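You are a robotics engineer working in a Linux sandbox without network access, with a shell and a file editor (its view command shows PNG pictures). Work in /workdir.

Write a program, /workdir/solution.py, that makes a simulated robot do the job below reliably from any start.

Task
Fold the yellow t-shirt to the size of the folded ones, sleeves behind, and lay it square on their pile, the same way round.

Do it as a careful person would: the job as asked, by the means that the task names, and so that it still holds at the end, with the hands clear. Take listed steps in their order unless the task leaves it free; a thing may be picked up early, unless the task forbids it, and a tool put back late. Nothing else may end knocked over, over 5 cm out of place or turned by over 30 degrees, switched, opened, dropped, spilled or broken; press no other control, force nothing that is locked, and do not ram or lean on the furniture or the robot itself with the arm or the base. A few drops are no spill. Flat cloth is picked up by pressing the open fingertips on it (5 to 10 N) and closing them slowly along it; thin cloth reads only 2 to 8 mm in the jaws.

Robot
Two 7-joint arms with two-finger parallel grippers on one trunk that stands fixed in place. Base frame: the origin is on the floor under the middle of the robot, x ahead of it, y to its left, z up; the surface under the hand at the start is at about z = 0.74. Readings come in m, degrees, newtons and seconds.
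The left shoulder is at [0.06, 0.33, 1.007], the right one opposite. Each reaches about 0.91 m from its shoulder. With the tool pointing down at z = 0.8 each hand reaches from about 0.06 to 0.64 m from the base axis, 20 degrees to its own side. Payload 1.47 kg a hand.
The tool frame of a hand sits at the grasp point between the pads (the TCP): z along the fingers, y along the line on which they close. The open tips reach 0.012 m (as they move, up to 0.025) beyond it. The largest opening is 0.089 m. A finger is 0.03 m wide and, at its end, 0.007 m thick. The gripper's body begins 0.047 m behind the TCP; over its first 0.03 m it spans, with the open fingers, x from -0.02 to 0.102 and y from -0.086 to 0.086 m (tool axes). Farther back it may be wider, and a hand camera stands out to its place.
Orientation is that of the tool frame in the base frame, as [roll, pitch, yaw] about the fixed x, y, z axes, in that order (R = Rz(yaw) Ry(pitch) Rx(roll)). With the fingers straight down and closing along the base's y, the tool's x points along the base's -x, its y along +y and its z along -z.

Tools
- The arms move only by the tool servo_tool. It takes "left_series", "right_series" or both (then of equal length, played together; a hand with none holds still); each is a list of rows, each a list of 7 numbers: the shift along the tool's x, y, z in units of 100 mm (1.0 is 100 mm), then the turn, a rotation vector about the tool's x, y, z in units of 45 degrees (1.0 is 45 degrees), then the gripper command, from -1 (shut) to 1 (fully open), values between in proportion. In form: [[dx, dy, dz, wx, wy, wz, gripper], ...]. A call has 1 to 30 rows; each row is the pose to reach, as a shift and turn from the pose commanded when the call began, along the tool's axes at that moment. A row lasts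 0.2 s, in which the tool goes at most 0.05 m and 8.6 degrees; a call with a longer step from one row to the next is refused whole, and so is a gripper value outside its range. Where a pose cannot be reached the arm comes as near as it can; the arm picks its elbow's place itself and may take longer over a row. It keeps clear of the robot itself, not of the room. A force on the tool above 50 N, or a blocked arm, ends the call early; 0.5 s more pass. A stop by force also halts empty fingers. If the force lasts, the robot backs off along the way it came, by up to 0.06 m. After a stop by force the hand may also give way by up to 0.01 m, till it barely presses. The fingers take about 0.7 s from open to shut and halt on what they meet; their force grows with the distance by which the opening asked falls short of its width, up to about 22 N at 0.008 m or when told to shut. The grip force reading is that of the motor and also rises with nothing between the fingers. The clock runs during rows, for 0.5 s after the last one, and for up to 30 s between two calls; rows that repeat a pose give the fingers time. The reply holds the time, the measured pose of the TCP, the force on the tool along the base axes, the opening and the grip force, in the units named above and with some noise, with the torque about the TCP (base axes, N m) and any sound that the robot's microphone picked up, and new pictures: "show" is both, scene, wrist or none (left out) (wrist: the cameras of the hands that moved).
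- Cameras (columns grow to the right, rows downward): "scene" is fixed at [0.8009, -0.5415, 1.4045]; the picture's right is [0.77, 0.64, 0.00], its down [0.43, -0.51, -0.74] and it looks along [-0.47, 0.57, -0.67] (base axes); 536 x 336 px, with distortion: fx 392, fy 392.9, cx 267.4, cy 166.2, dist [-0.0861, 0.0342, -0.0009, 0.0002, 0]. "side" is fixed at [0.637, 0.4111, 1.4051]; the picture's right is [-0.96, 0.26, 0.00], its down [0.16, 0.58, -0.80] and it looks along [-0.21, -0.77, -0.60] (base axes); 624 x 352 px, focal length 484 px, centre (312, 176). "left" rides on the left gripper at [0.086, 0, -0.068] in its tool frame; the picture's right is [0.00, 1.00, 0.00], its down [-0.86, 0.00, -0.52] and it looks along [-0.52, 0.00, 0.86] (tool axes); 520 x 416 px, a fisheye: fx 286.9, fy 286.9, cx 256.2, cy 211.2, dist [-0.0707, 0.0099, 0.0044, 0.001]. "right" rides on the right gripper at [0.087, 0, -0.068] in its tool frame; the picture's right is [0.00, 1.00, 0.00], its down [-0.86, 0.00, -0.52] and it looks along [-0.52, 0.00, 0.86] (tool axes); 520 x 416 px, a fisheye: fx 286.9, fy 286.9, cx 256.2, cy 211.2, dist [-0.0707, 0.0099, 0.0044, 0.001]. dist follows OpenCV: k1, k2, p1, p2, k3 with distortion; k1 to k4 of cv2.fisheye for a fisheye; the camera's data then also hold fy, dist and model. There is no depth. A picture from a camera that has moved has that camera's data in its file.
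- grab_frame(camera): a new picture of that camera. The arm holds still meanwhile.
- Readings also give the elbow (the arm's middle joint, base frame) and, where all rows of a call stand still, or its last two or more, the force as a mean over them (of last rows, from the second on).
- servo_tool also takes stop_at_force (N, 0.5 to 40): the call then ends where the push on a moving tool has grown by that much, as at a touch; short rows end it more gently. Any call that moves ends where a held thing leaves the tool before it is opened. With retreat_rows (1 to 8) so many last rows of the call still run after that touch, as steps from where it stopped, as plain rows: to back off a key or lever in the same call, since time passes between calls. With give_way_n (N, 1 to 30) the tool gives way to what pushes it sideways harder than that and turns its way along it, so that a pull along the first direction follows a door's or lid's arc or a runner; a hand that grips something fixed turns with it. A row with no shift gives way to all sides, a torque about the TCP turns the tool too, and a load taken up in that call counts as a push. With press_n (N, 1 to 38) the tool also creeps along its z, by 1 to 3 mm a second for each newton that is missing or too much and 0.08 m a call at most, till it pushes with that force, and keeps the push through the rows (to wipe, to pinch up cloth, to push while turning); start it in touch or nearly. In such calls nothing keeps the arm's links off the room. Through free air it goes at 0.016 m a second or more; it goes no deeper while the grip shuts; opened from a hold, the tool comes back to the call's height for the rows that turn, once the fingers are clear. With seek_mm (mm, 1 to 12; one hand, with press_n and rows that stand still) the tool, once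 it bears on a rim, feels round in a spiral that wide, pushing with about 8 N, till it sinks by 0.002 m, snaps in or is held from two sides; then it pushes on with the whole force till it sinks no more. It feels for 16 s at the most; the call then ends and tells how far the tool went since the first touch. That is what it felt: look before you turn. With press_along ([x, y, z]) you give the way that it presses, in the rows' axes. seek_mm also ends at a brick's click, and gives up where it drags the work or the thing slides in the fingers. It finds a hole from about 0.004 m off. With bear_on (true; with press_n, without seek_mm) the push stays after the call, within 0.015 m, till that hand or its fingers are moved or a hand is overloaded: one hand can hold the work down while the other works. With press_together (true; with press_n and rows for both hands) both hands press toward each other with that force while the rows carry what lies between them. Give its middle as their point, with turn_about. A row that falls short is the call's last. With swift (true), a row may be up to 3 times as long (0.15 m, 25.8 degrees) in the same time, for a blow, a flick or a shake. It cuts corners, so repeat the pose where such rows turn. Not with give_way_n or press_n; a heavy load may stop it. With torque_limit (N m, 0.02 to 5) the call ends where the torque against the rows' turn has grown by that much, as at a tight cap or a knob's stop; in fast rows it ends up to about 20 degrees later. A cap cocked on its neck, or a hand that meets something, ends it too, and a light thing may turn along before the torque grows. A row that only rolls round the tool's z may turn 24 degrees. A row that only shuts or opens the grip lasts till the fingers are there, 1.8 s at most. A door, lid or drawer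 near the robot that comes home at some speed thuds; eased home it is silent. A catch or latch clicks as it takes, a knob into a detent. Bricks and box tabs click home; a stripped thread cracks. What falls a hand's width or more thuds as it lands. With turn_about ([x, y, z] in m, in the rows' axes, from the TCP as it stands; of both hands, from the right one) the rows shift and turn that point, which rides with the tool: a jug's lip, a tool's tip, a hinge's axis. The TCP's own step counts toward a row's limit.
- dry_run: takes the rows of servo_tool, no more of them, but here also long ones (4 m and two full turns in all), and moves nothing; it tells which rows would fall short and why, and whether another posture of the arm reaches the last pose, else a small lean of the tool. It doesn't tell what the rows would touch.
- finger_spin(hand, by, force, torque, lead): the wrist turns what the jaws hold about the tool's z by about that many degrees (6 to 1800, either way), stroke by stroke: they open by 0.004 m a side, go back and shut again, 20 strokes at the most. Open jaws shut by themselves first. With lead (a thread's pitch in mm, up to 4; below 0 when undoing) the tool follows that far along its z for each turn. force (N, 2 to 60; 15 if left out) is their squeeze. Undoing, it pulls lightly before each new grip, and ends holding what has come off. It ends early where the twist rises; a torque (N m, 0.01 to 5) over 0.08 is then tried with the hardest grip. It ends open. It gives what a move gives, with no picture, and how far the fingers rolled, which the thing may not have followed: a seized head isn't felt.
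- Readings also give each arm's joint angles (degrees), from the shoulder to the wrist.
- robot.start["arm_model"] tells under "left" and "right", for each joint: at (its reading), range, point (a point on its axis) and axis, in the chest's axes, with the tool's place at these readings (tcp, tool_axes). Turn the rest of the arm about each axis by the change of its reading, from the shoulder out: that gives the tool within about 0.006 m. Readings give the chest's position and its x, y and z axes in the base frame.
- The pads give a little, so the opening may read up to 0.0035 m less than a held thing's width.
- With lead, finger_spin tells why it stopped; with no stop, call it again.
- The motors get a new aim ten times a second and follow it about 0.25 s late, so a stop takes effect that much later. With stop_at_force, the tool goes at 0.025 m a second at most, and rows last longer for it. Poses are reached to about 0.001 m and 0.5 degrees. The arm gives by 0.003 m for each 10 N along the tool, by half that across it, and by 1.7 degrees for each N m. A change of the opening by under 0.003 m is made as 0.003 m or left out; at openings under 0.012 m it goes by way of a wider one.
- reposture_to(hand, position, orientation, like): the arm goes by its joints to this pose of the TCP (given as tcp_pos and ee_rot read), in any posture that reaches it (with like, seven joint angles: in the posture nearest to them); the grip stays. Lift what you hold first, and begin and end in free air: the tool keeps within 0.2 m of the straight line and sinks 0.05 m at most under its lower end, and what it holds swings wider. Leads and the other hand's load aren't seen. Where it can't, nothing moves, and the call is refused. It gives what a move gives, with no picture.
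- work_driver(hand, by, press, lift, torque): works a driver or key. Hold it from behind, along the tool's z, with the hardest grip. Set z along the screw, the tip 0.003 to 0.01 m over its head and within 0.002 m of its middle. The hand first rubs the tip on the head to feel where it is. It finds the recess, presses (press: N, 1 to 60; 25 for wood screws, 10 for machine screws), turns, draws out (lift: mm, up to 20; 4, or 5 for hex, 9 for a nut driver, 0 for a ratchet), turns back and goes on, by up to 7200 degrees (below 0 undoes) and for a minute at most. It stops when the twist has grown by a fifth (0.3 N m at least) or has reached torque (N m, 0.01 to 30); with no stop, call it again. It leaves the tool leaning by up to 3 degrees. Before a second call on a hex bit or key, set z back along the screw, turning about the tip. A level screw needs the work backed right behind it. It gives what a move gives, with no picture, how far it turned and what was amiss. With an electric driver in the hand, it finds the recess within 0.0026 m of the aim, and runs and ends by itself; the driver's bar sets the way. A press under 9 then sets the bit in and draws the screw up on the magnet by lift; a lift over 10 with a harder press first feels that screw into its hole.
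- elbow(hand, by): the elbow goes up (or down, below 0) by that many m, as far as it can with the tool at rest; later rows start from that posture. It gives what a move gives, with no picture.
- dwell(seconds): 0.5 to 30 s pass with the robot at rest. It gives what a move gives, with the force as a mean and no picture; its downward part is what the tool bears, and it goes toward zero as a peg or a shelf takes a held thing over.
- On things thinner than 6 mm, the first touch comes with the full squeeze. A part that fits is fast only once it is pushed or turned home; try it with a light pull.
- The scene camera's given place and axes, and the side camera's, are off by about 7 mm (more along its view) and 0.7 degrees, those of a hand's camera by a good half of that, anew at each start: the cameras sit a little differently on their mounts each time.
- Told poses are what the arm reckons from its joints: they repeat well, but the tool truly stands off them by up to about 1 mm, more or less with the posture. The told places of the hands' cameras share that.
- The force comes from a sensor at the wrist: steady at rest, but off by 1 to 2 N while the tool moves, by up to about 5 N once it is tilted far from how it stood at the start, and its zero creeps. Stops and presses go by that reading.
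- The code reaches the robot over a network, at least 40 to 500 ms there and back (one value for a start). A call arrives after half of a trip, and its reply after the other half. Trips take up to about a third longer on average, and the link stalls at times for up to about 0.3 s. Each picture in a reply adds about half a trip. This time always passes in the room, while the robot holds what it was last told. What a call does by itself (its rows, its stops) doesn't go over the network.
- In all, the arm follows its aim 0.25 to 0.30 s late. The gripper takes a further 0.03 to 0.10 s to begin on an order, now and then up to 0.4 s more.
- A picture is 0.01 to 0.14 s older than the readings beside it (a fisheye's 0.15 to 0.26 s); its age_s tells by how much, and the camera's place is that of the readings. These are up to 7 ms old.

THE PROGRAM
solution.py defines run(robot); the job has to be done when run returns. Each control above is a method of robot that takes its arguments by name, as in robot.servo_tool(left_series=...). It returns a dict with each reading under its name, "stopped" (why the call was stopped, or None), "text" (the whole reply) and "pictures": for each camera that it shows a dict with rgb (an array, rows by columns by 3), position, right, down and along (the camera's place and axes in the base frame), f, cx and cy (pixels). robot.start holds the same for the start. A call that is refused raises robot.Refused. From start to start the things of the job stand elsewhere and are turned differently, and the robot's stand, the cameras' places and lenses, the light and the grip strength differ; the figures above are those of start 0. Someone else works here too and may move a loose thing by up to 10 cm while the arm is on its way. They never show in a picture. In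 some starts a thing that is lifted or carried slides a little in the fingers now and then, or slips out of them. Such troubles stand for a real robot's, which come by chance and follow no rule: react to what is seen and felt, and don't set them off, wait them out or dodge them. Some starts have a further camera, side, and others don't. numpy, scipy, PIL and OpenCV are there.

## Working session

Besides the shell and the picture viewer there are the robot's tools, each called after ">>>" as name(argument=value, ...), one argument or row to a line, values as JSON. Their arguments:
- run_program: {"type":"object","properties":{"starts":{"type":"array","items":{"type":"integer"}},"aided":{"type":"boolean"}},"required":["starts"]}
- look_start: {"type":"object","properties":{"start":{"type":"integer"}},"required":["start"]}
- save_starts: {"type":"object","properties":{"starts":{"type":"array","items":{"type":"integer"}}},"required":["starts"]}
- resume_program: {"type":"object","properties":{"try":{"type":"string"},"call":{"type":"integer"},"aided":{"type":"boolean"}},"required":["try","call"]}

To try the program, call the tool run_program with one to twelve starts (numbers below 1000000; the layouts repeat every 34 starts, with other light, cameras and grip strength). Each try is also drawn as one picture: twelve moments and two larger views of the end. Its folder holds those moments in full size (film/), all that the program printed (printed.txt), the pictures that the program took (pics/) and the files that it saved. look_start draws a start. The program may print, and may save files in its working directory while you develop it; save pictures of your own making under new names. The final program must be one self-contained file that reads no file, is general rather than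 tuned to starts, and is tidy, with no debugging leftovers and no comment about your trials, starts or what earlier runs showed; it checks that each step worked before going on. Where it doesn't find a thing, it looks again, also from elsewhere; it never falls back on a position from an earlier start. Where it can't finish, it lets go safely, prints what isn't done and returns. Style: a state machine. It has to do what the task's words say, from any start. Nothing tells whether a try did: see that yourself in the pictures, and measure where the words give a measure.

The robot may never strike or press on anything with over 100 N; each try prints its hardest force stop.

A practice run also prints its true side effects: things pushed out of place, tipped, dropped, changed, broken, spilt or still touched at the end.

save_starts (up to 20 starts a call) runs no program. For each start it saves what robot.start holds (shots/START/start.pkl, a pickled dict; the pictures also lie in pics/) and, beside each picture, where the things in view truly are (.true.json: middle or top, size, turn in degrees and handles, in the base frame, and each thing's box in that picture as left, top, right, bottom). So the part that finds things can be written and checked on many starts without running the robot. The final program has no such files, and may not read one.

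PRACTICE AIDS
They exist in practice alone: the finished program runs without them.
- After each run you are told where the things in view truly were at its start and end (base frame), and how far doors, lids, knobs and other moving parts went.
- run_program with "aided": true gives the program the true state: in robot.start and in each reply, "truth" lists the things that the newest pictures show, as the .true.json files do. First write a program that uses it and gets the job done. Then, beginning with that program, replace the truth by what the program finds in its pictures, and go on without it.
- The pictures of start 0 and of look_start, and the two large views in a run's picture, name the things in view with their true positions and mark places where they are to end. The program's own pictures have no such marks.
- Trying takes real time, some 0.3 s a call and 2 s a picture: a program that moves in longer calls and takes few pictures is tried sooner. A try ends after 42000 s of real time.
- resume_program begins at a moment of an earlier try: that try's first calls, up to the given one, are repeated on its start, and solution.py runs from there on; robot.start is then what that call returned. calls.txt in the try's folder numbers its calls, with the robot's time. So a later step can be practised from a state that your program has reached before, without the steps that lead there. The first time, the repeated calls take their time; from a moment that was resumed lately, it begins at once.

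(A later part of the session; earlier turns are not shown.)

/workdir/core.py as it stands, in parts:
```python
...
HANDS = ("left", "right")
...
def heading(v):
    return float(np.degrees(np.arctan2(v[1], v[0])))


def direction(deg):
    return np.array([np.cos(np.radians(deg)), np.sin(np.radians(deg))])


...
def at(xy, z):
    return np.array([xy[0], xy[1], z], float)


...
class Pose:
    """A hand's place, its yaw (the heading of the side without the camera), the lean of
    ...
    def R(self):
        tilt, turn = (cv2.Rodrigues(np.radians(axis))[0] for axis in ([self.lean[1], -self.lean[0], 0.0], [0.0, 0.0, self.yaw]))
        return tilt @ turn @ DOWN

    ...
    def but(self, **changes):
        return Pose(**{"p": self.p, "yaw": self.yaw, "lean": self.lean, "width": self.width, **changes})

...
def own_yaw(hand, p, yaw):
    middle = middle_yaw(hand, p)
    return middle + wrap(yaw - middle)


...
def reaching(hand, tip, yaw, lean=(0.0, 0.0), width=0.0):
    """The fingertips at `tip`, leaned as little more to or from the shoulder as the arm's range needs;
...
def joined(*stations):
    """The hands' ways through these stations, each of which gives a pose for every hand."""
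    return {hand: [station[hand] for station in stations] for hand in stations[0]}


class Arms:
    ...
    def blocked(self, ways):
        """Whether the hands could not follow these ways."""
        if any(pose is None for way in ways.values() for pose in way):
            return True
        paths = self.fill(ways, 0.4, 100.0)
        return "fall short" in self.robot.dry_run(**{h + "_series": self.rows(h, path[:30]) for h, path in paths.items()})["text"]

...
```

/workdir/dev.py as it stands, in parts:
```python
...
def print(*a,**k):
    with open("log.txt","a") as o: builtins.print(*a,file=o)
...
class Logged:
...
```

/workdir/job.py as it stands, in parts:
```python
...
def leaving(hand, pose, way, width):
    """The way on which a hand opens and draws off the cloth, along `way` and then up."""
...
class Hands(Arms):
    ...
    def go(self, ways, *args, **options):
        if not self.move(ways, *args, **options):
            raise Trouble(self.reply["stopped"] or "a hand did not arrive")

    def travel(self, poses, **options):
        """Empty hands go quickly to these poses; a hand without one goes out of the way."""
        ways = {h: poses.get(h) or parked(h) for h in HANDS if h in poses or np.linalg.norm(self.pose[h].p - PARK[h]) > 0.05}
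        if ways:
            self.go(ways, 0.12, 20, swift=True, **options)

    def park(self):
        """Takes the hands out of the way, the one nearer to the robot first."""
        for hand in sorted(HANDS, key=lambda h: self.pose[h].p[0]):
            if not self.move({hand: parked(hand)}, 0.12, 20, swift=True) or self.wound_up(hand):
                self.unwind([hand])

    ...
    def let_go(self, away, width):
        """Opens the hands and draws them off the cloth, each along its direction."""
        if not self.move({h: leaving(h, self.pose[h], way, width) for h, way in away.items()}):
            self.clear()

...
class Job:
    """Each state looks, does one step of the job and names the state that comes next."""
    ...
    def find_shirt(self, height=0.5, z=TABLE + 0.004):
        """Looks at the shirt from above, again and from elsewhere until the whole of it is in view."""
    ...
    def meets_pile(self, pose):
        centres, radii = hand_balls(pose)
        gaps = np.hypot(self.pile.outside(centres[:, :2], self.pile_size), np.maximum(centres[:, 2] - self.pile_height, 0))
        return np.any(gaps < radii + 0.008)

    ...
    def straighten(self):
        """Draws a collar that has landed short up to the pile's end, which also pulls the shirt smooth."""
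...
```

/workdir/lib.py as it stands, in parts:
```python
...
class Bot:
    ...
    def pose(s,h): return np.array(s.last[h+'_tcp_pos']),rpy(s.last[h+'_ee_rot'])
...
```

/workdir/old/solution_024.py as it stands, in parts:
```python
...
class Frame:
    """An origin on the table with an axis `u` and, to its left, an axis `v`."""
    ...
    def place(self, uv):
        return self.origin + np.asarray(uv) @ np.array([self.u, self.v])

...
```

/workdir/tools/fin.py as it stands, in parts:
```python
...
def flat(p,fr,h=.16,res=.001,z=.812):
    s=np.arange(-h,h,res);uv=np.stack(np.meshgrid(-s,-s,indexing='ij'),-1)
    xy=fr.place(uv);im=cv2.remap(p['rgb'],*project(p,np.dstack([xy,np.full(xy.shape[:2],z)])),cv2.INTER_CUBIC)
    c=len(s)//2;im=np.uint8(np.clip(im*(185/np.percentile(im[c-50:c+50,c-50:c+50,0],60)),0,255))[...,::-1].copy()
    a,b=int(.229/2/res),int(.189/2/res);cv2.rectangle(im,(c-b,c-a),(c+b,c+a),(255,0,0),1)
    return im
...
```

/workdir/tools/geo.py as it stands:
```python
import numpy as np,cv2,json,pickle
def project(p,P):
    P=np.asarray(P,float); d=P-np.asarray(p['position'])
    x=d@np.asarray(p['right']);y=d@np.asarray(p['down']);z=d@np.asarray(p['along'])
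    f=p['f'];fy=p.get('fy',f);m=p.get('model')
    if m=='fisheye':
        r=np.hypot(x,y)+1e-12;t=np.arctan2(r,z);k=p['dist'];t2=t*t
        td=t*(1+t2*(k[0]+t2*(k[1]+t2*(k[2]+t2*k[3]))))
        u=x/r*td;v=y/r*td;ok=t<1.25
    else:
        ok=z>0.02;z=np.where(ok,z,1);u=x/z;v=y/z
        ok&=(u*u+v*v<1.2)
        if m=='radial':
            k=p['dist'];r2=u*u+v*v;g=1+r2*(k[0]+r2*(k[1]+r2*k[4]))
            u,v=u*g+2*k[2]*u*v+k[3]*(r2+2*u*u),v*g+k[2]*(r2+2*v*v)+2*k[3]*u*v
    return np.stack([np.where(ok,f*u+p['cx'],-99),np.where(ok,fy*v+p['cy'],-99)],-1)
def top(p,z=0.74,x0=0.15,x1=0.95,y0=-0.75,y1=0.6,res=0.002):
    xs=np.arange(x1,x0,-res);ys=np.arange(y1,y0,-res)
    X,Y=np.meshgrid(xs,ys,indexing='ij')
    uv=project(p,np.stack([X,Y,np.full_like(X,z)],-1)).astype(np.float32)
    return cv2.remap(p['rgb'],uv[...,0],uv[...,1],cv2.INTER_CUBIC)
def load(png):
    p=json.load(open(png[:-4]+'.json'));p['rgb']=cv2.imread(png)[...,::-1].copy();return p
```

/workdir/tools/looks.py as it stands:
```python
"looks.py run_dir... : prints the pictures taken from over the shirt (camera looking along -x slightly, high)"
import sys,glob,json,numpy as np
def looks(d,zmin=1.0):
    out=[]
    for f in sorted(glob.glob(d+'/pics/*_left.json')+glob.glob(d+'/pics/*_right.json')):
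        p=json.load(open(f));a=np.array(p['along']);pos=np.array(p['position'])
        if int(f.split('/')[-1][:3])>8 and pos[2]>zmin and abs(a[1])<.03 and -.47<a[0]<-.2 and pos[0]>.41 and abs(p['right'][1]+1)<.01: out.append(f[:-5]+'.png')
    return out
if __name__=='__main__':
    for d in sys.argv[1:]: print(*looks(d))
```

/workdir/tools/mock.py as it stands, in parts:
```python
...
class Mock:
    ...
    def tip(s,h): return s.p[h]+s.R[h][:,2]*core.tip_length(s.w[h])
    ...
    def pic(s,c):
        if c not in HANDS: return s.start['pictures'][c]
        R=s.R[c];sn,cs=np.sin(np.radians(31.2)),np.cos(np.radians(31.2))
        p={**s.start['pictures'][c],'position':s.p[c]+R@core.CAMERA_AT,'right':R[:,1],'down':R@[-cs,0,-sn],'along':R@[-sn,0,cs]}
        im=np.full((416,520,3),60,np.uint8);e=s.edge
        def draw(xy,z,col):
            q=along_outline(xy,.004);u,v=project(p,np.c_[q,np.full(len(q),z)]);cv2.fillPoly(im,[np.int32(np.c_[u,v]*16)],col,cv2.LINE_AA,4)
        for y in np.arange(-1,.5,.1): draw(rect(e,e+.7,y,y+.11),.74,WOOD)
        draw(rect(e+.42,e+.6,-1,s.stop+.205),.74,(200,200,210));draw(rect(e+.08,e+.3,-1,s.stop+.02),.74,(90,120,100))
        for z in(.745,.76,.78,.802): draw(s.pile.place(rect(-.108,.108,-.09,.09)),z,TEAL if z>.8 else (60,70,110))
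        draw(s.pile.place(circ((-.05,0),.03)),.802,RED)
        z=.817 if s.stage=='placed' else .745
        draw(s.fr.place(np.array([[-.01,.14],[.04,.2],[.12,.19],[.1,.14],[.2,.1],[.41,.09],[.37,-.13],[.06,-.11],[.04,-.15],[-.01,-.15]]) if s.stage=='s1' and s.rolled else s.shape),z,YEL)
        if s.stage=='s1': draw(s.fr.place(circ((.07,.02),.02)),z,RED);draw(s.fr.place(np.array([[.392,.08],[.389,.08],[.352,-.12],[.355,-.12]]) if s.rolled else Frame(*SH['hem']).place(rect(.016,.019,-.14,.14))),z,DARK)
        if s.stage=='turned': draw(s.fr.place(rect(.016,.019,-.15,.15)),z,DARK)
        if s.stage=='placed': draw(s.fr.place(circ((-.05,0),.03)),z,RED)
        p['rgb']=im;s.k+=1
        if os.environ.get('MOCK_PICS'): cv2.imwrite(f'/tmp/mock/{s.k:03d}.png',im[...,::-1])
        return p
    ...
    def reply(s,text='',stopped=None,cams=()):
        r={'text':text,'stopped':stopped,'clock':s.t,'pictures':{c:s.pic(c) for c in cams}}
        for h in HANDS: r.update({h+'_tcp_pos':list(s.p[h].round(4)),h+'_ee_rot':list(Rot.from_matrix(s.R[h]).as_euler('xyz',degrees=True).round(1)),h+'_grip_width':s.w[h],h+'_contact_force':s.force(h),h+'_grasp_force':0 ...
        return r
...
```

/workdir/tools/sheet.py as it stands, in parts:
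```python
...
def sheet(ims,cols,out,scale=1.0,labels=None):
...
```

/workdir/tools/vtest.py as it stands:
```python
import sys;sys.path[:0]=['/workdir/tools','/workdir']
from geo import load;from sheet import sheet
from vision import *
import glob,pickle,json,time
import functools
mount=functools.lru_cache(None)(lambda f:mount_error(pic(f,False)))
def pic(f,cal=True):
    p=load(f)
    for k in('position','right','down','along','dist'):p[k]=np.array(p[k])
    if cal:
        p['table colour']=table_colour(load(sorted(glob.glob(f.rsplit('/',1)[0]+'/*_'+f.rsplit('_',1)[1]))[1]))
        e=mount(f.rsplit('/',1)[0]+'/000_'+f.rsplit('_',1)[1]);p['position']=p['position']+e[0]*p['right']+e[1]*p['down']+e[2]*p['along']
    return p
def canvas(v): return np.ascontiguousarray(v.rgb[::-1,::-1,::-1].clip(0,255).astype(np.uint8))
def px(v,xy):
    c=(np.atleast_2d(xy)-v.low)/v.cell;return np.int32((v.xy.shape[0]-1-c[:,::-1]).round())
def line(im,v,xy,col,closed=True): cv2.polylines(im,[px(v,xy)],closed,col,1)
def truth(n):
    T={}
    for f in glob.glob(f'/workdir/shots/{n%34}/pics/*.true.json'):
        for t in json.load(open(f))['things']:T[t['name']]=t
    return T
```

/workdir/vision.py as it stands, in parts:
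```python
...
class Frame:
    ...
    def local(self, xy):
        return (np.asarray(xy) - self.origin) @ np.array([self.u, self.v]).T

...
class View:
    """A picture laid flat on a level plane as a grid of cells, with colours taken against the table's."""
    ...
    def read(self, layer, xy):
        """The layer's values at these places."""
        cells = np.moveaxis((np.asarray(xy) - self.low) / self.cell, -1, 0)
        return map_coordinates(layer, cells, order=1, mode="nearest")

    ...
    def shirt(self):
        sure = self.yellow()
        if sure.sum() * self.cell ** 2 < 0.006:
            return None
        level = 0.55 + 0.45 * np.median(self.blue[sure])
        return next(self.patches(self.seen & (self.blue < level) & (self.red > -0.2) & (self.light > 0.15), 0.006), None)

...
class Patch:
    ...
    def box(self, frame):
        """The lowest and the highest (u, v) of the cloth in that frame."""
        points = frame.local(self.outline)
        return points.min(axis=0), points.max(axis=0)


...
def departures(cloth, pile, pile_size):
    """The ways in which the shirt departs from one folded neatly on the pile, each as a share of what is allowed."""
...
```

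View /workdir/v/f24.png

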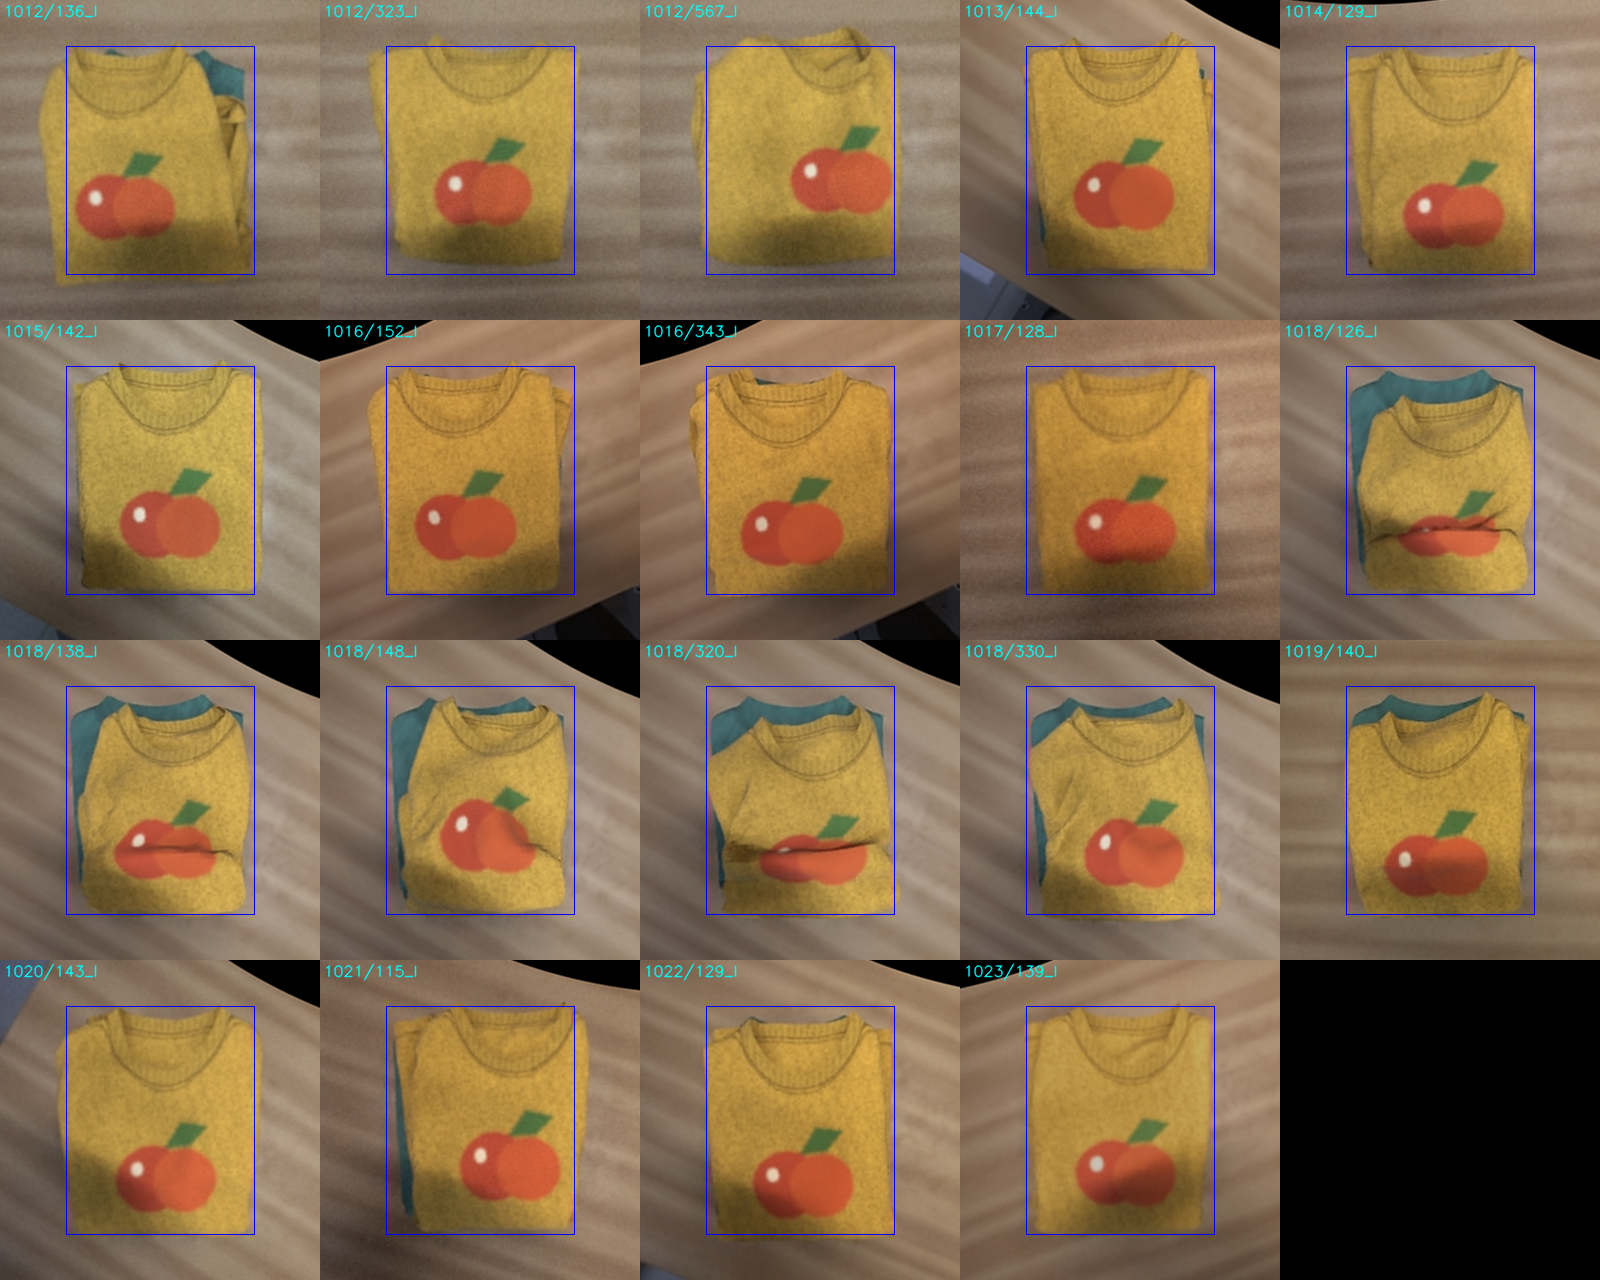

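```bash
cd /workdir; cat > tools/stages.py <<'E'
"stages.py out cols RUN start [from to]: every overhead look at the shirt, laid flat"
import sys;sys.path[:0]=['/workdir/tools']
from vtest import *
from looks import looks
out,cols,run,n=sys.argv[1],int(sys.argv[2]),sys.argv[3],sys.argv[4];lo,hi=map(int,sys.argv[5:7] or(0,9999));ims=[];lab=[]
for f in looks(f'/workdir/runs/{run}_start{n}'):
    k=int(f.split('/')[-1][:3])
    if not lo<=k<=hi: continue
    p=pic(f);c=View(p,.744,p['position'][:2]-[.03,0]).shirt()
    if not c or c.cut_off or np.linalg.norm(c.centre-p['position'][:2])>.16: continue
    v=View(p,.744,c.centre,.27,.0018);im=canvas(v);im=np.uint8(np.clip(im*(185/np.percentile(im[...,2],85)),0,255))
    ims.append(im);lab.append(f'{k} {c.centre.round(2)}')
sheet(ims,cols,out,1.0,lab)
E
python3 tools/stages.py v/s1012.png 6 024 1012; python3 -c "
import cv2;print(cv2.imread('/workdir/v/s1012.png').shape)"
```

```text
(2400, 1800, 3)
```

View /workdir/v/s1012.png

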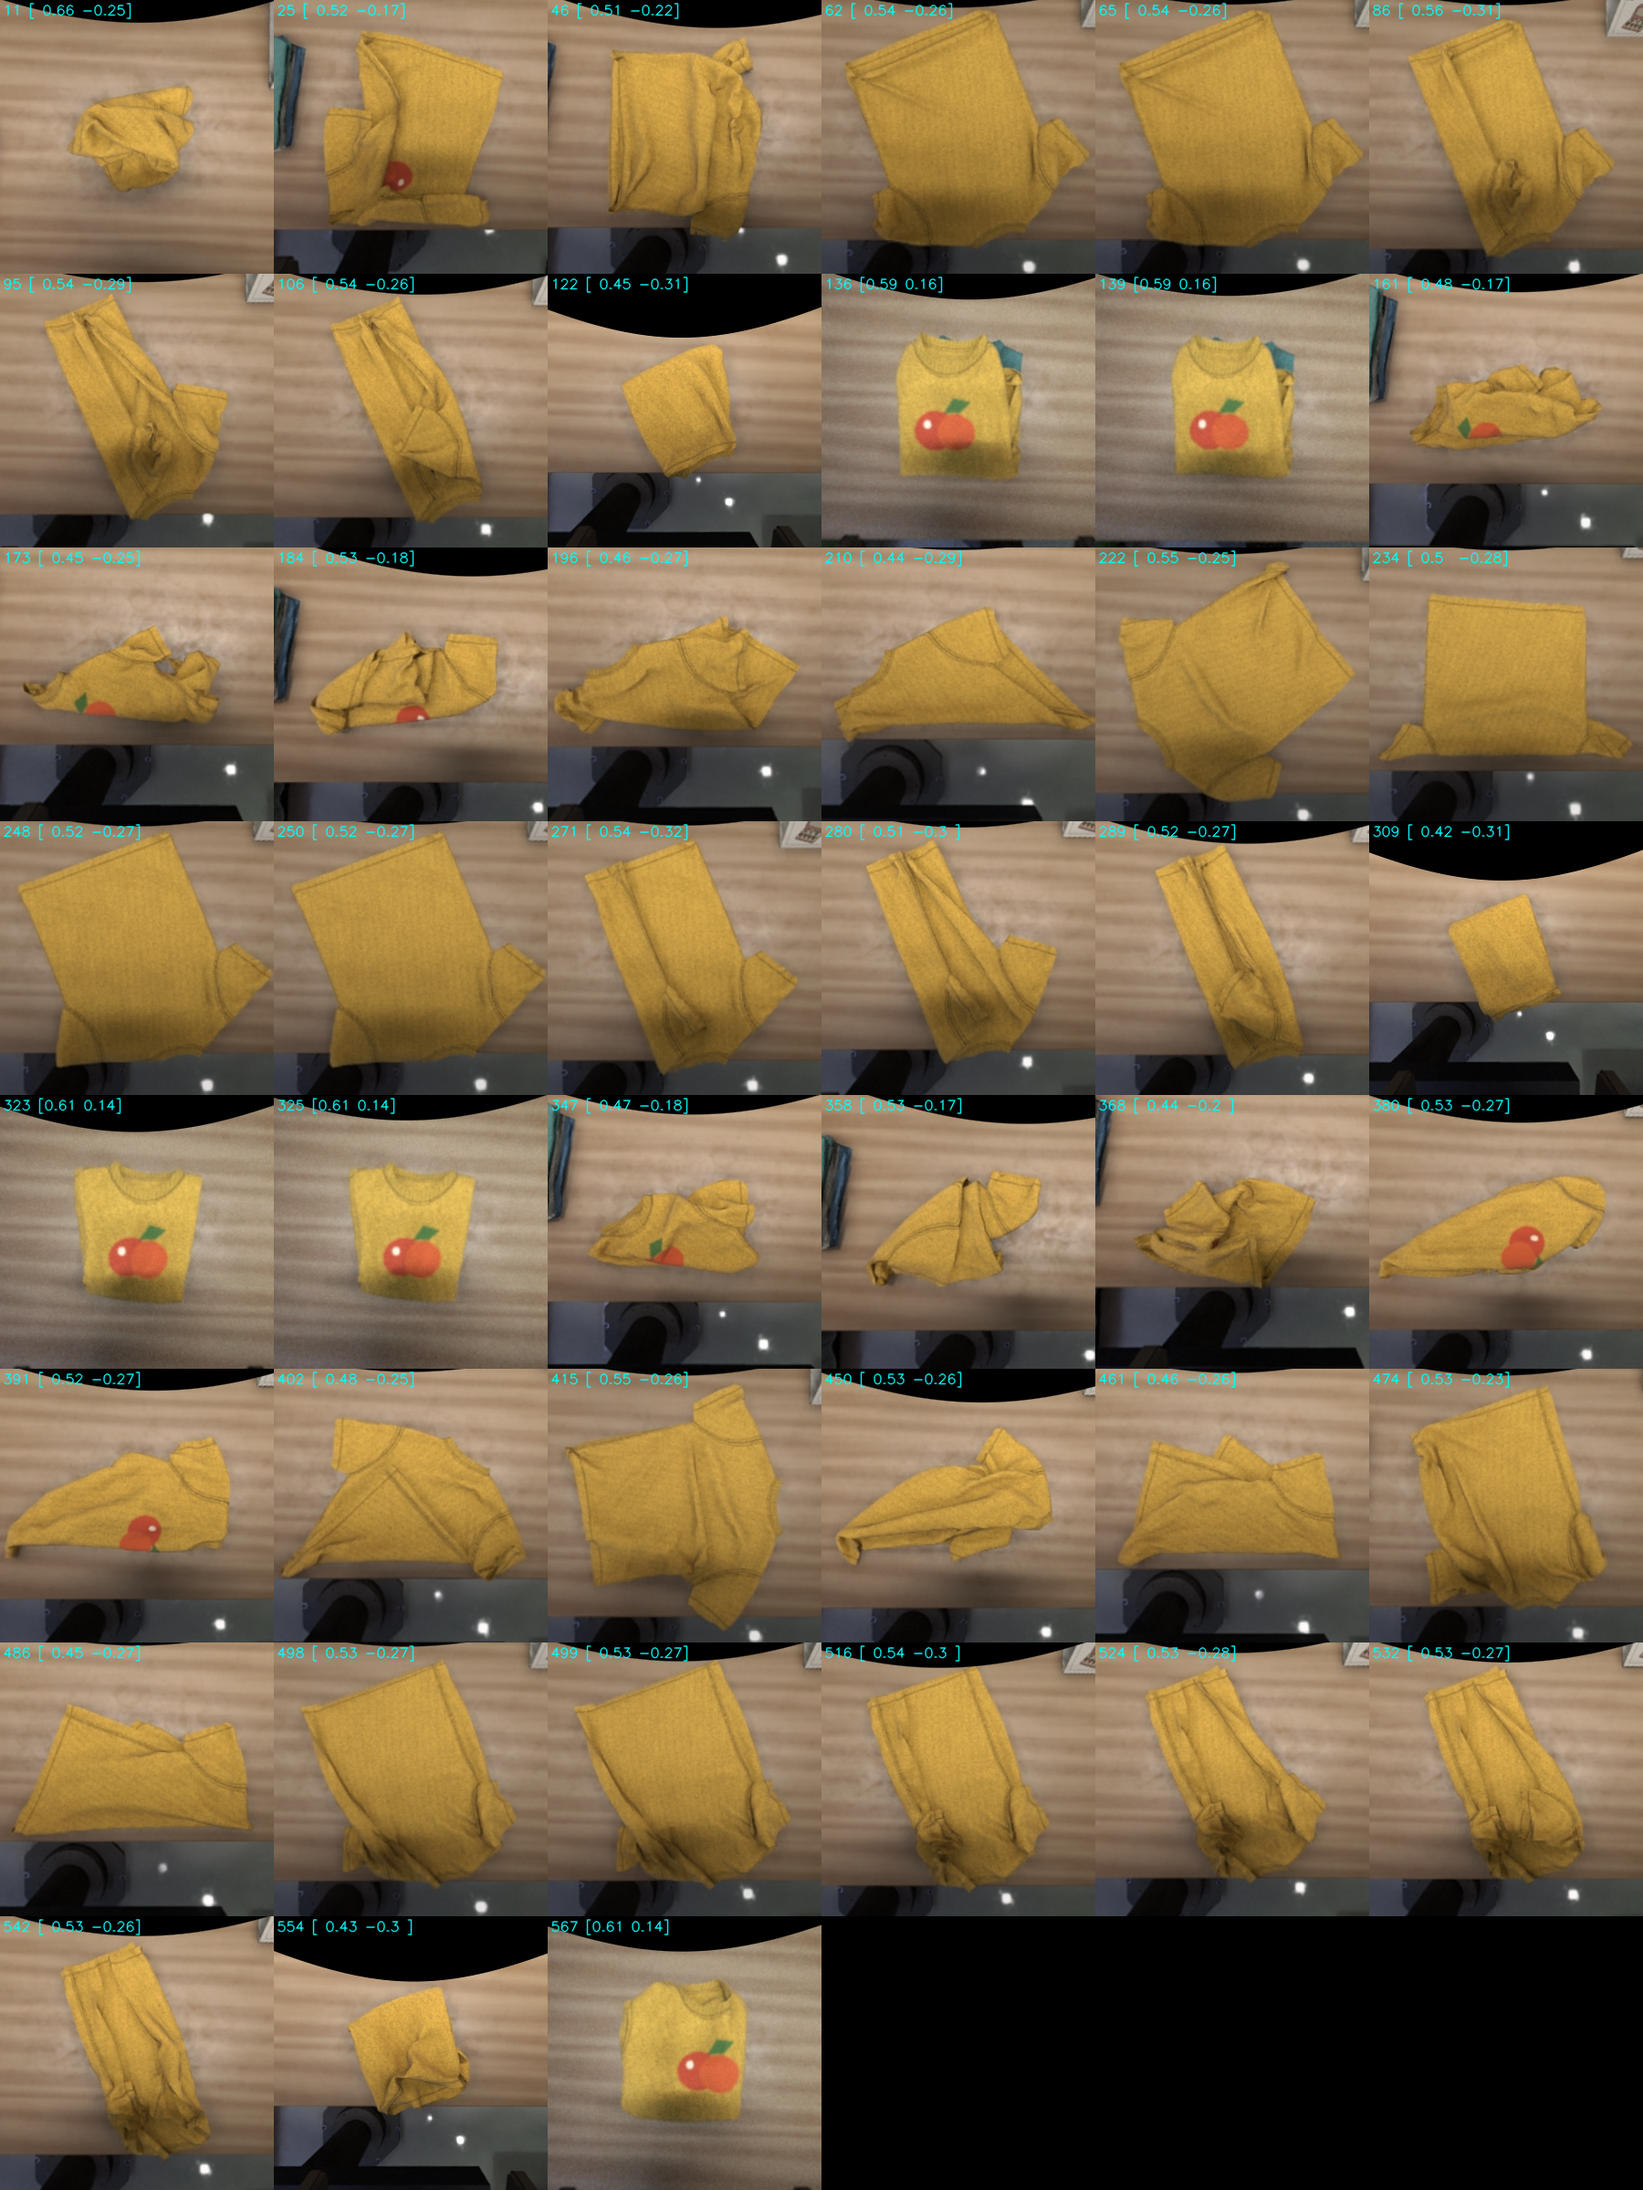

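```bash
cd /workdir
grep -n -B3 -A16 '^STATE carry' runs/023_start474/log.txt | cut -c1-210; grep 'assess fit' runs/023_start474/log.txt | tail -1; grep -m1 '^pile' runs/023_start474/log.txt; sed -n 92,100p runs/023_start474/calls.txt; python3 - <<'E'
import sys;sys.path[:0]=['/workdir']
from job import *
import core
pile=Frame((.589,.507),29)
for rng in(.638,.645):
  core.ARM_RANGE=(.165,rng)
  for lean in(5,25,50):
    o=[]
    for z in(1.02,.92,.85,.828):
        u=next(u for u in np.arange(.1,-.2,-.001) if reaching('right',at(pile.place([u,-.065]),z),-61,lean*pile.u+11*pile.v))
        q=reaching('right',at(pile.place([u,-.065]),z),-61,lean*pile.u+11*pile.v);o.append((round(u,3),round(np.hypot(*q.lean)),round(heading(q.lean))))
    print(rng,lean,o)
E
```

```text
121-#83 [171.0|3239] l(0.262,0.124,0.891) w25.3 F(0.3,-0.1,-0.3) j(38,17,138) r(0.259,0.011,0.897) w24.9 F(0.0,-0.4,0.0) j(21,49,124)
122-#84 [172.6|3243] r(0.272,-0.499,1.130) w88.3 F(-0.2,-0.1,0.4) j(23,-32,34)
123-#85 [174.0|3246] l(0.272,0.500,1.129) w88.7 F(-0.2,-0.1,-0.6) j(39,-36,45)
124:STATE carry
125-#86 [175.8|3252] l(0.516,0.596,1.136) w88.7 F(0.2,-0.1,0.3) j(81,-70,2)
126-#87 [178.9|3259] l(0.270,0.500,1.130) w88.7 F(0.0,-0.3,-0.1) j(-38,-1,1) r(0.271,-0.499,1.131) w88.3 F(-0.2,-0.4,0.2) j(23,-32,34)
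127-#88 [181.3|3266] l(0.514,0.415,1.135) w88.7 F(0.1,-0.1,0.3) j(-22,9,-14)
128-pile [0.5845 0.5054] 28.6 [0.225  0.1863] 0.8025
129-#89 [184.0|3273] l(0.343,0.069,1.025) w88.7 F(0.1,-0.3,0.2) j(-8,43,26)
130-packet [0.218 0.168] [ 0.223 -0.084] [0.44  0.084]
131-carry -0.042 True 25
132-pinch {'left': ([0.462, 0.131], -179, 271, 10, 6), 'right': ([0.464, 0.011], -179, -269, 10, 6)}
133-#91 [186.6|3281] l(0.487,0.135,0.868) w47.7 F(0.0,-0.1,-0.6) j(-32,54,112) r(0.492,0.004,0.863) w48.5 F(-0.1,-0.4,0.1) j(38,-4,113)
134-#92 [190.8|3315] l(0.488,0.137,0.781) w47.7 F(0.0,-0.3,-0.2) j(-25,46,118) r(0.492,0.008,0.782) w48.5 F(-0.1,-0.6,0.3) j(37,-2,110)
135-#93 [191.8|3348] l(0.488,0.135,0.770) w48.1 F(0.1,-0.3,2.9) j(-23,44,119) r(0.490,0.008,0.769) w48.8 F(-0.1,-1.1,3.1) j(36,-2,109)
136-#94 [193.9|3467] l(0.468,0.135,0.772) w6.8 F(2.4,-0.8,8.7) j(-25,46,118) r(0.470,0.008,0.771) w6.8 F(1.6,0.3,7.5) j(38,-1,109)
137-#95 [199.8|3735] l(0.511,0.536,1.048) w5.5 F(0.7,-1.7,0.2) j(-51,21,73) r(0.560,0.411,1.039) w6.5 F(-1.2,1.0,-0.4) j(60,-8,118)
138-#96 [202.3|3854] l(0.466,0.514,0.856) w5.5 F(0.6,-0.1,0.5) j(-44,22,46) r(0.521,0.395,0.856) w6.1 F(-0.8,0.3,1.2) j(62,-10,121)
139-#97 [204.9|3916] l(0.426,0.495,0.966) w39.5 F(0.5,-0.2,0.4) j(-51,22,60) r(0.481,0.376,0.968) w40.1 F(-0.5,-0.6,0.6) j(68,-13,122)
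140-#98 [206.5|3921] l(0.270,0.501,1.130) w88.7 F(0.1,-0.2,-0.1) j(-43,2,-2)
assess fit 0.96 [0.718 0.073] -179 print False False len 0.308 hem (array([0.717, 0.068]), 180) area 0.1402
pile [0.5846 0.5054] 28.5 [0.2265 0.1878] 0.7986
92 190.8 s servo_tool
93 191.8 s servo_tool
94 193.9 s servo_tool
95 199.8 s servo_tool
96 202.3 s servo_tool
97 204.9 s servo_tool
98 206.5 s servo_tool
99 209.5 s servo_tool
100 211.1 s servo_tool
0.638 5 [(np.float64(-0.047), 74, 61), (np.float64(-0.05), 68, 62), (np.float64(-0.059), 64, 63), (np.float64(-0.063), 64, 63)]
0.638 25 [(np.float64(-0.047), 73, 55), (np.float64(-0.05), 67, 54), (np.float64(-0.059), 65, 55), (np.float64(-0.064), 61, 55)]
0.638 50 [(np.float64(-0.047), 75, 46), (np.float64(-0.05), 71, 45), (np.float64(-0.059), 69, 45), (np.float64(-0.064), 65, 45)]
0.645 5 [(np.float64(-0.039), 74, 61), (np.float64(-0.042), 68, 62), (np.float64(-0.051), 66, 62), (np.float64(-0.055), 64, 63)]
0.645 25 [(np.float64(-0.039), 73, 54), (np.float64(-0.042), 67, 54), (np.float64(-0.051), 65, 54), (np.float64(-0.056), 61, 54)]
0.645 50 [(np.float64(-0.039), 75, 46), (np.float64(-0.042), 71, 45), (np.float64(-0.052), 65, 44), (np.float64(-0.056), 65, 44)]
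```

```bash
cd /workdir; cp job.py old/job_024.py; cp vision.py old/vision_024.py; cp core.py old/core_024.py
cat > tools/res.py <<'E'
"resume driver: the packet of 023_start474 hangs at call 95; swing variants come from /workdir/tools/queue.py"
import sys;sys.path[:0]=['/workdir','/workdir/tools']
import pickle,os,numpy as np,dev,core,job
from job import *
from vtest import pic,load
D='/workdir/runs/023_start474/pics/'
def setup(robot):
    r=dev.Logged(robot);r.start=dict(robot.start)
    r.start['pictures']={h:{k:np.array(v) if k!='model' and k!='camera' else v for k,v in load(D+f'000_{h}.png').items()} for h in HANDS}
    J=Job(r);H=J.hands
    for h in HANDS: H.pose[h]=H.pose[h].but(yaw=own_yaw(h,H.pose[h].p,H.pose[h].yaw))
    H.table_colour={h:pic(sorted(f for f in (D+x for x in os.listdir(D)) if f.endswith(h+'.png'))[2])['table colour'] for h in HANDS}
    J.table=pickle.load(open('/workdir/tools/tables.pkl','rb'))[32]
    J.pile,J.pile_size,J.pile_height=Frame((.5845,.5054),28.6),np.array([.225,.1863]),.8025
    J.shirt_at=J.pile.origin
    return J
def swing(J,V):
    H=J.hands;pile=Frame(J.pile.place([0,V.get('dv',-.003)]),J.pile.angle);top=J.pile_height;half=J.pile_size[0]/2;L=.218
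    core.ARM_RANGE=(.165,V.get('rng',.638))
    off={'left':.058,'right':-.062};yaw={'left':271+28.6-1,'right':-269+28.6-1}
    def hold(u,z,share=1.):
        return {h:reaching(h,at(pile.place([u,off[h]]),top+z),yaw[h],share*V.get(h,25)*pile.u-180*off[h]*pile.v) for h in HANDS}
    def swung(far,back,z,keep=None):
        return {h:q and reaching(h,at(q.tip[:2]-pile.u*back,top+z),q.yaw,q.lean*(1-V.get('flick',2.6)*back if keep is None else keep)) for h,q in hold(far,L).items()}
    def laying(far):
        end=.021-half+V.get('slack',0);run=far-end
        st=V.get('strokes') or ((.07,L),(.14,L),(.07,L),(0,L-.01),(.005,.12),(min(.03,run/2.5),.055))
        return [swung(far,*s) for s in st]+[hold(end+min(.025,run/2.5),.037,V.get('low',1)),hold(end,.026,V.get('low',1))]
    far=next(u for u in np.arange(.1,-.09,-.002) if all(hold(u,L).values()) and all(all(s.values()) for s in laying(u)))
    down=laying(far);ways=joined(hold(far,L),*down)
    ways={h:w+leaving(h,w[-1],-pile.u,.04)[2:] for h,w in ways.items()}
    dev.print('far',round(far,3),'gap',round(min(map(hand_gap,*ways.values())),3),'pile',[(h,i) for h,w in ways.items() for i,q in enumerate(w) if q is None or J.meets_pile(q)],'leans',{h:[round(np.hypot(*q.lean)) for q in w] for h,w in ways.items()})
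    if H.blocked(ways): dev.print('BLOCKED');return False
    H.go(hold(far,L),.035,hold=3,show='both')
    H.go(joined(*down),[.148]*(len(down)-2)+[.03,.03],25,swift=True,show='both')
    H.let_go(dict.fromkeys(HANDS,-pile.u),.04);H.park()
    return True
def measure(J):
    c=J.find_shirt(.36,J.pile_height+.012);J.hands.travel({},show='both');lo,hi=c.box(J.pile);t=J.hands.robot.shirt
    fr=Frame((.589,.507),29);f=lambda q:[int(1000*x) for x in(*fr.local(q[:2]),q[2]-.802)]
    print('box',np.int32(1000*(lo+J.pile_size/2)),np.int32(1000*(hi-J.pile_size/2)),[round(float(v),2) for v in departures(c,J.pile,J.pile_size).values()],'hem',*map(f,t['own_corners'][:2]),'neck',f(t['neck']),'mid',f(t['centre']))
def run(robot):
    import runpy,traceback
    Q=runpy.run_path('/workdir/tools/variants.py')['Q'];c='/workdir/tools/counter'
    k=int(open(c).read());open(c,'w').write(str(k+1));V=Q[k];print(k,V)
    try:
        J=setup(robot)
        if swing(J,V):
            measure(J)
            for _ in range(V.get('pulls',0)): J.straighten();measure(J)
        else: print('blocked')
    except Exception: print(traceback.format_exc()[-700:])
E
cat > tools/variants.py <<'E'
L=.218
Q=[dict(left=55,rng=.644),
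]
E
echo 0 > tools/counter
python3 - <<'E'
import sys;sys.path[:0]=['/workdir','/workdir/tools']
import os;os.chdir('/tmp/mock')
import mock,res,numpy as np,core
from core import *
m=mock.Mock(32)
for h,p,y in(('left',(.511,.536,1.048),298),('right',(.56,.411,1.039),-241)):
    q=Pose(p,y,direction(40)*(25 if h=='left' else 72),0);m.p[h],m.R[h],m.w[h],m.yaw[h]=q.p,q.R,.006,y
m.start={**m.start,**m.reply()};m.stage='packet';m.grab={h:np.array([.5,.1]) for h in HANDS}
open('log.txt','w')
J=res.setup(m);print(res.swing(J,dict(left=55,rng=.644)));print(open('log.txt').read()[:900])
E
cp tools/res.py solution.py
```

```text
Traceback (most recent call last):
  File "<stdin>", line 10, in <module>
  File "/workdir/tools/res.py", line 34, in swing
    H.go(hold(far,L),.035,hold=3,show='both')
    ~~~~^^^^^^^^^^^^^^^^^^^^^^^^^^^^^^^^^^^^^
  File "/workdir/job.py", line 128, in go
    if not self.move(ways, *args, **options):
           ~~~~~~~~~^^^^^^^^^^^^^^^^^^^^^^^^
  File "/workdir/core.py", line 206, in move
    reply = self.robot.servo_tool(**{h + "_series": self.rows(h, path) for h, path in part.items()}, **options)
  File "/workdir/dev.py", line 17, in call
    s.n+=1;r=getattr(s.r,name)(**k);s.eat(r)
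             ~~~~~~~~~~~~~~~~~^^^^^
  File "/workdir/tools/mock.py", line 120, in servo_tool
    return s.reply(t or '',t if t and t.startswith('stopped') else None,[h for h in HANDS if k.get(h+'_series')] if k.get('show') in('wrist','both') else [])
           ~~~~~~~^^^^^^^^^^^^^^^^^^^^^^^^^^^^^^^^^^^^^^^^^^^^^^^^^^^^^^^^^^^^^^^^^^^^^^^^^^^^^^^^^^^^^^^^^^^^^^^^^^^^^^^^^^^^^^^^^^^^^^^^^^^^^^^^^^^^^^^^^^^
  File "/workdir/tools/mock.py", line 95, in reply
    r={'text':text,'stopped':stopped,'clock':s.t,'pictures':{c:s.pic(c) for c in cams}}
                                                               ~~~~~^^^
  File "/workdir/tools/mock.py", line 47, in pic
    p={**s.start['pictures'][c],'position':s.p[c]+R@core.CAMERA_AT,'right':R[:,1],'down':R@[-cs,0,-sn],'along':R@[-sn,0,cs]}
         ~~~~~~~~~~~~~~~~~~~^^^
KeyError: 'left'
```

```bash
cd /workdir; head -c 600 /tmp/mock/log.txt
```

```text
far -0.036 gap 0.09 pile [] leans {'left': [56, 46, 36, 46, 56, 55, 53, 56, 56, 44, 50], 'right': [71, 58, 45, 58, 71, 70, 67, 49, 41, 41, 41]}
```

>>> resume_program(
  try="023_start474",
  call=95,
  aided=true,
)

```text
start 474: the program ran to its end; ended at 226 s after 9 calls; force stops 0; side effects: none; picture: runs/025_start474/film.png
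truly, at the start (base frame, m): yellow t-shirt middle [0.611, 0.149, 0.766], its own corners (two of the hem, then the upper outer ends) [[0.626, 0.137, 0.741], [0.611, 0.202, 0.741], [0.6, 0.243, 0.745], [0.653, 0.059, 0.741]], the middle of its top edge [0.644, 0.259, 0.741], 24% lying open; folded teal t-shirt middle [0.586, 0.507, 0.792], turned -62.0 degrees; folded cream t-shirt middle [0.584, 0.502, 0.771], turned -60.0 degrees
truly, at the end (base frame, m): yellow t-shirt middle [0.556, 0.484, 0.829], its own corners (two of the hem, then the upper outer ends) [[0.492, 0.497, 0.804], [0.549, 0.433, 0.811], [0.544, 0.496, 0.803], [0.596, 0.481, 0.828]], the middle of its top edge [0.576, 0.476, 0.804], 18% lying open; porcelain jug middle [0.376, -0.487, 0.774], turned -130.0 degrees; small tea caddy middle [0.37, -0.575, 0.77], turned -90.0 degrees; small tea cup middle [0.47, -0.575, 0.758], turned -90.0 degrees; small tea cup middle [0.485, -0.49, 0.758], turned -90.0 degrees; caddy stopper middle [0.48, -0.41, 0.75], turned -90.0 degrees
0 {'left': 55, 'rng': 0.644}
box [ -8 -14] [-73  -7] [1.28, 3.18, 9.55, 0.58, 0.68] hem [-89, 38, 2] [-70, -45, 9] neck [-26, -20, 2] mid [-40, -4, 26]
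```

```bash
cd /workdir; cut -c1-260 runs/025_start474/log.txt; ls runs/025_start474/film runs/025_start474/pics | tr '\n' ' '; cat > tools/rview.py <<'E'
"rview.py out RUN...: hanging, landed and final pictures of swing experiments"
import sys;sys.path[:0]=['/workdir/tools']
from fin import *
ims=[];lab=[];fr=Frame((.586,.507),28)
for r in sys.argv[2:]:
    d=glob.glob(f'/workdir/runs/{r}_start*')[0]
    S=[f for f in sorted(glob.glob(d+'/pics/*_scene.png')) if '/000_' not in f]
    for f in (S[:2]+S[-1:]): ims.append(cv2.resize(cv2.imread(f)[10:190,310:490],(320,320),interpolation=cv2.INTER_CUBIC));lab.append(r+' '+f.split('/')[-1][:3])
    Ls=[f for f in sorted(glob.glob(d+'/pics/*_left.png')) if abs(json.load(open(f[:-4]+'.json'))['position'][2]-1.174)<.02 and abs(json.load(open(f[:-4]+'.json'))['right'][1]+1)<.01]
    for f in (Ls[:1]+Ls[-1:]):
        p=pic(f,False);e=mount('/workdir/runs/023_start474/pics/000_left.png');p['position']=p['position']+e[0]*p['right']+e[1]*p['down']+e[2]*p['along']
        ims.append(flat(p,fr));lab.append(r+' '+f.split('/')[-1][:3])
sheet(ims,5,sys.argv[1],1.0,lab)
E
python3 tools/rview.py v/r25.png 025
```

```text
far -0.036 gap 0.09 pile [] leans {'left': [56, 46, 36, 46, 56, 55, 53, 56, 56, 44, 50], 'right': [71, 58, 45, 58, 71, 70, 67, 49, 41, 41, 41]}
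#2 [204.4|99] l(0.507,0.530,1.041) w5.1 F(1.2,-1.1,0.4) j(-13,-0,23) r(0.571,0.412,1.038) w6.5 F(-1.3,0.6,0.0) j(57,-4,114)
#3 [209.5|248] l(0.460,0.504,0.849) w5.1 F(0.4,0.1,0.5) j(86,-109,52) r(0.526,0.394,0.856) w6.1 F(-0.6,-0.9,0.4) j(62,-10,117)
#4 [212.3|303] l(0.422,0.483,0.970) w40.1 F(0.3,-0.1,0.4) j(16,-20,16) r(0.487,0.372,0.968) w40.1 F(-0.6,-1.0,0.4) j(65,-9,120)
#5 [214.9|312] l(0.270,0.500,1.129) w88.3 F(0.4,0.0,0.0) j(48,-55,-146)
#6 [220.2|326] l(0.270,0.500,1.131) w88.3 F(0.3,-0.1,0.0) j(-38,-1,1) r(0.487,0.372,0.969) w40.1 F(-0.3,-1.0,0.4) j(65,-9,120)
#7 [223.3|336] r(0.270,-0.499,1.130) w88.7 F(-0.4,-0.8,0.5) j(38,-35,46)
#8 [225.0|342] l(0.515,0.505,1.090) w88.3 F(0.2,-0.2,0.2) j(-24,1,-25)
#9 [226.3|348] l(0.269,0.499,1.128) w88.3 F(0.2,-0.2,-0.3) j(-36,-2,1)
runs/025_start474/film: 00_0s.png 01_20s.png 02_40s.png 03_57s.png 04_76s.png 05_98s.png 06_110s.png 07_129s.png 08_157s.png 09_191s.png 10_210s.png 11_226s.png  runs/025_start474/pics: 122_left.json 122_left.png 122_right.json 122_right.png 122_scene.json 122_scene.png 124_left.json 124_left.png 124_right.json 124_right.png 124_scene.json 124_scene.png 125_left.json 125_left.png 125_right.json 125_right.png 125_scene.json 125_scene.png 131_left.json 131_left.png 132_left.json 132_left.png 132_scene.json 132_scene.png 
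```

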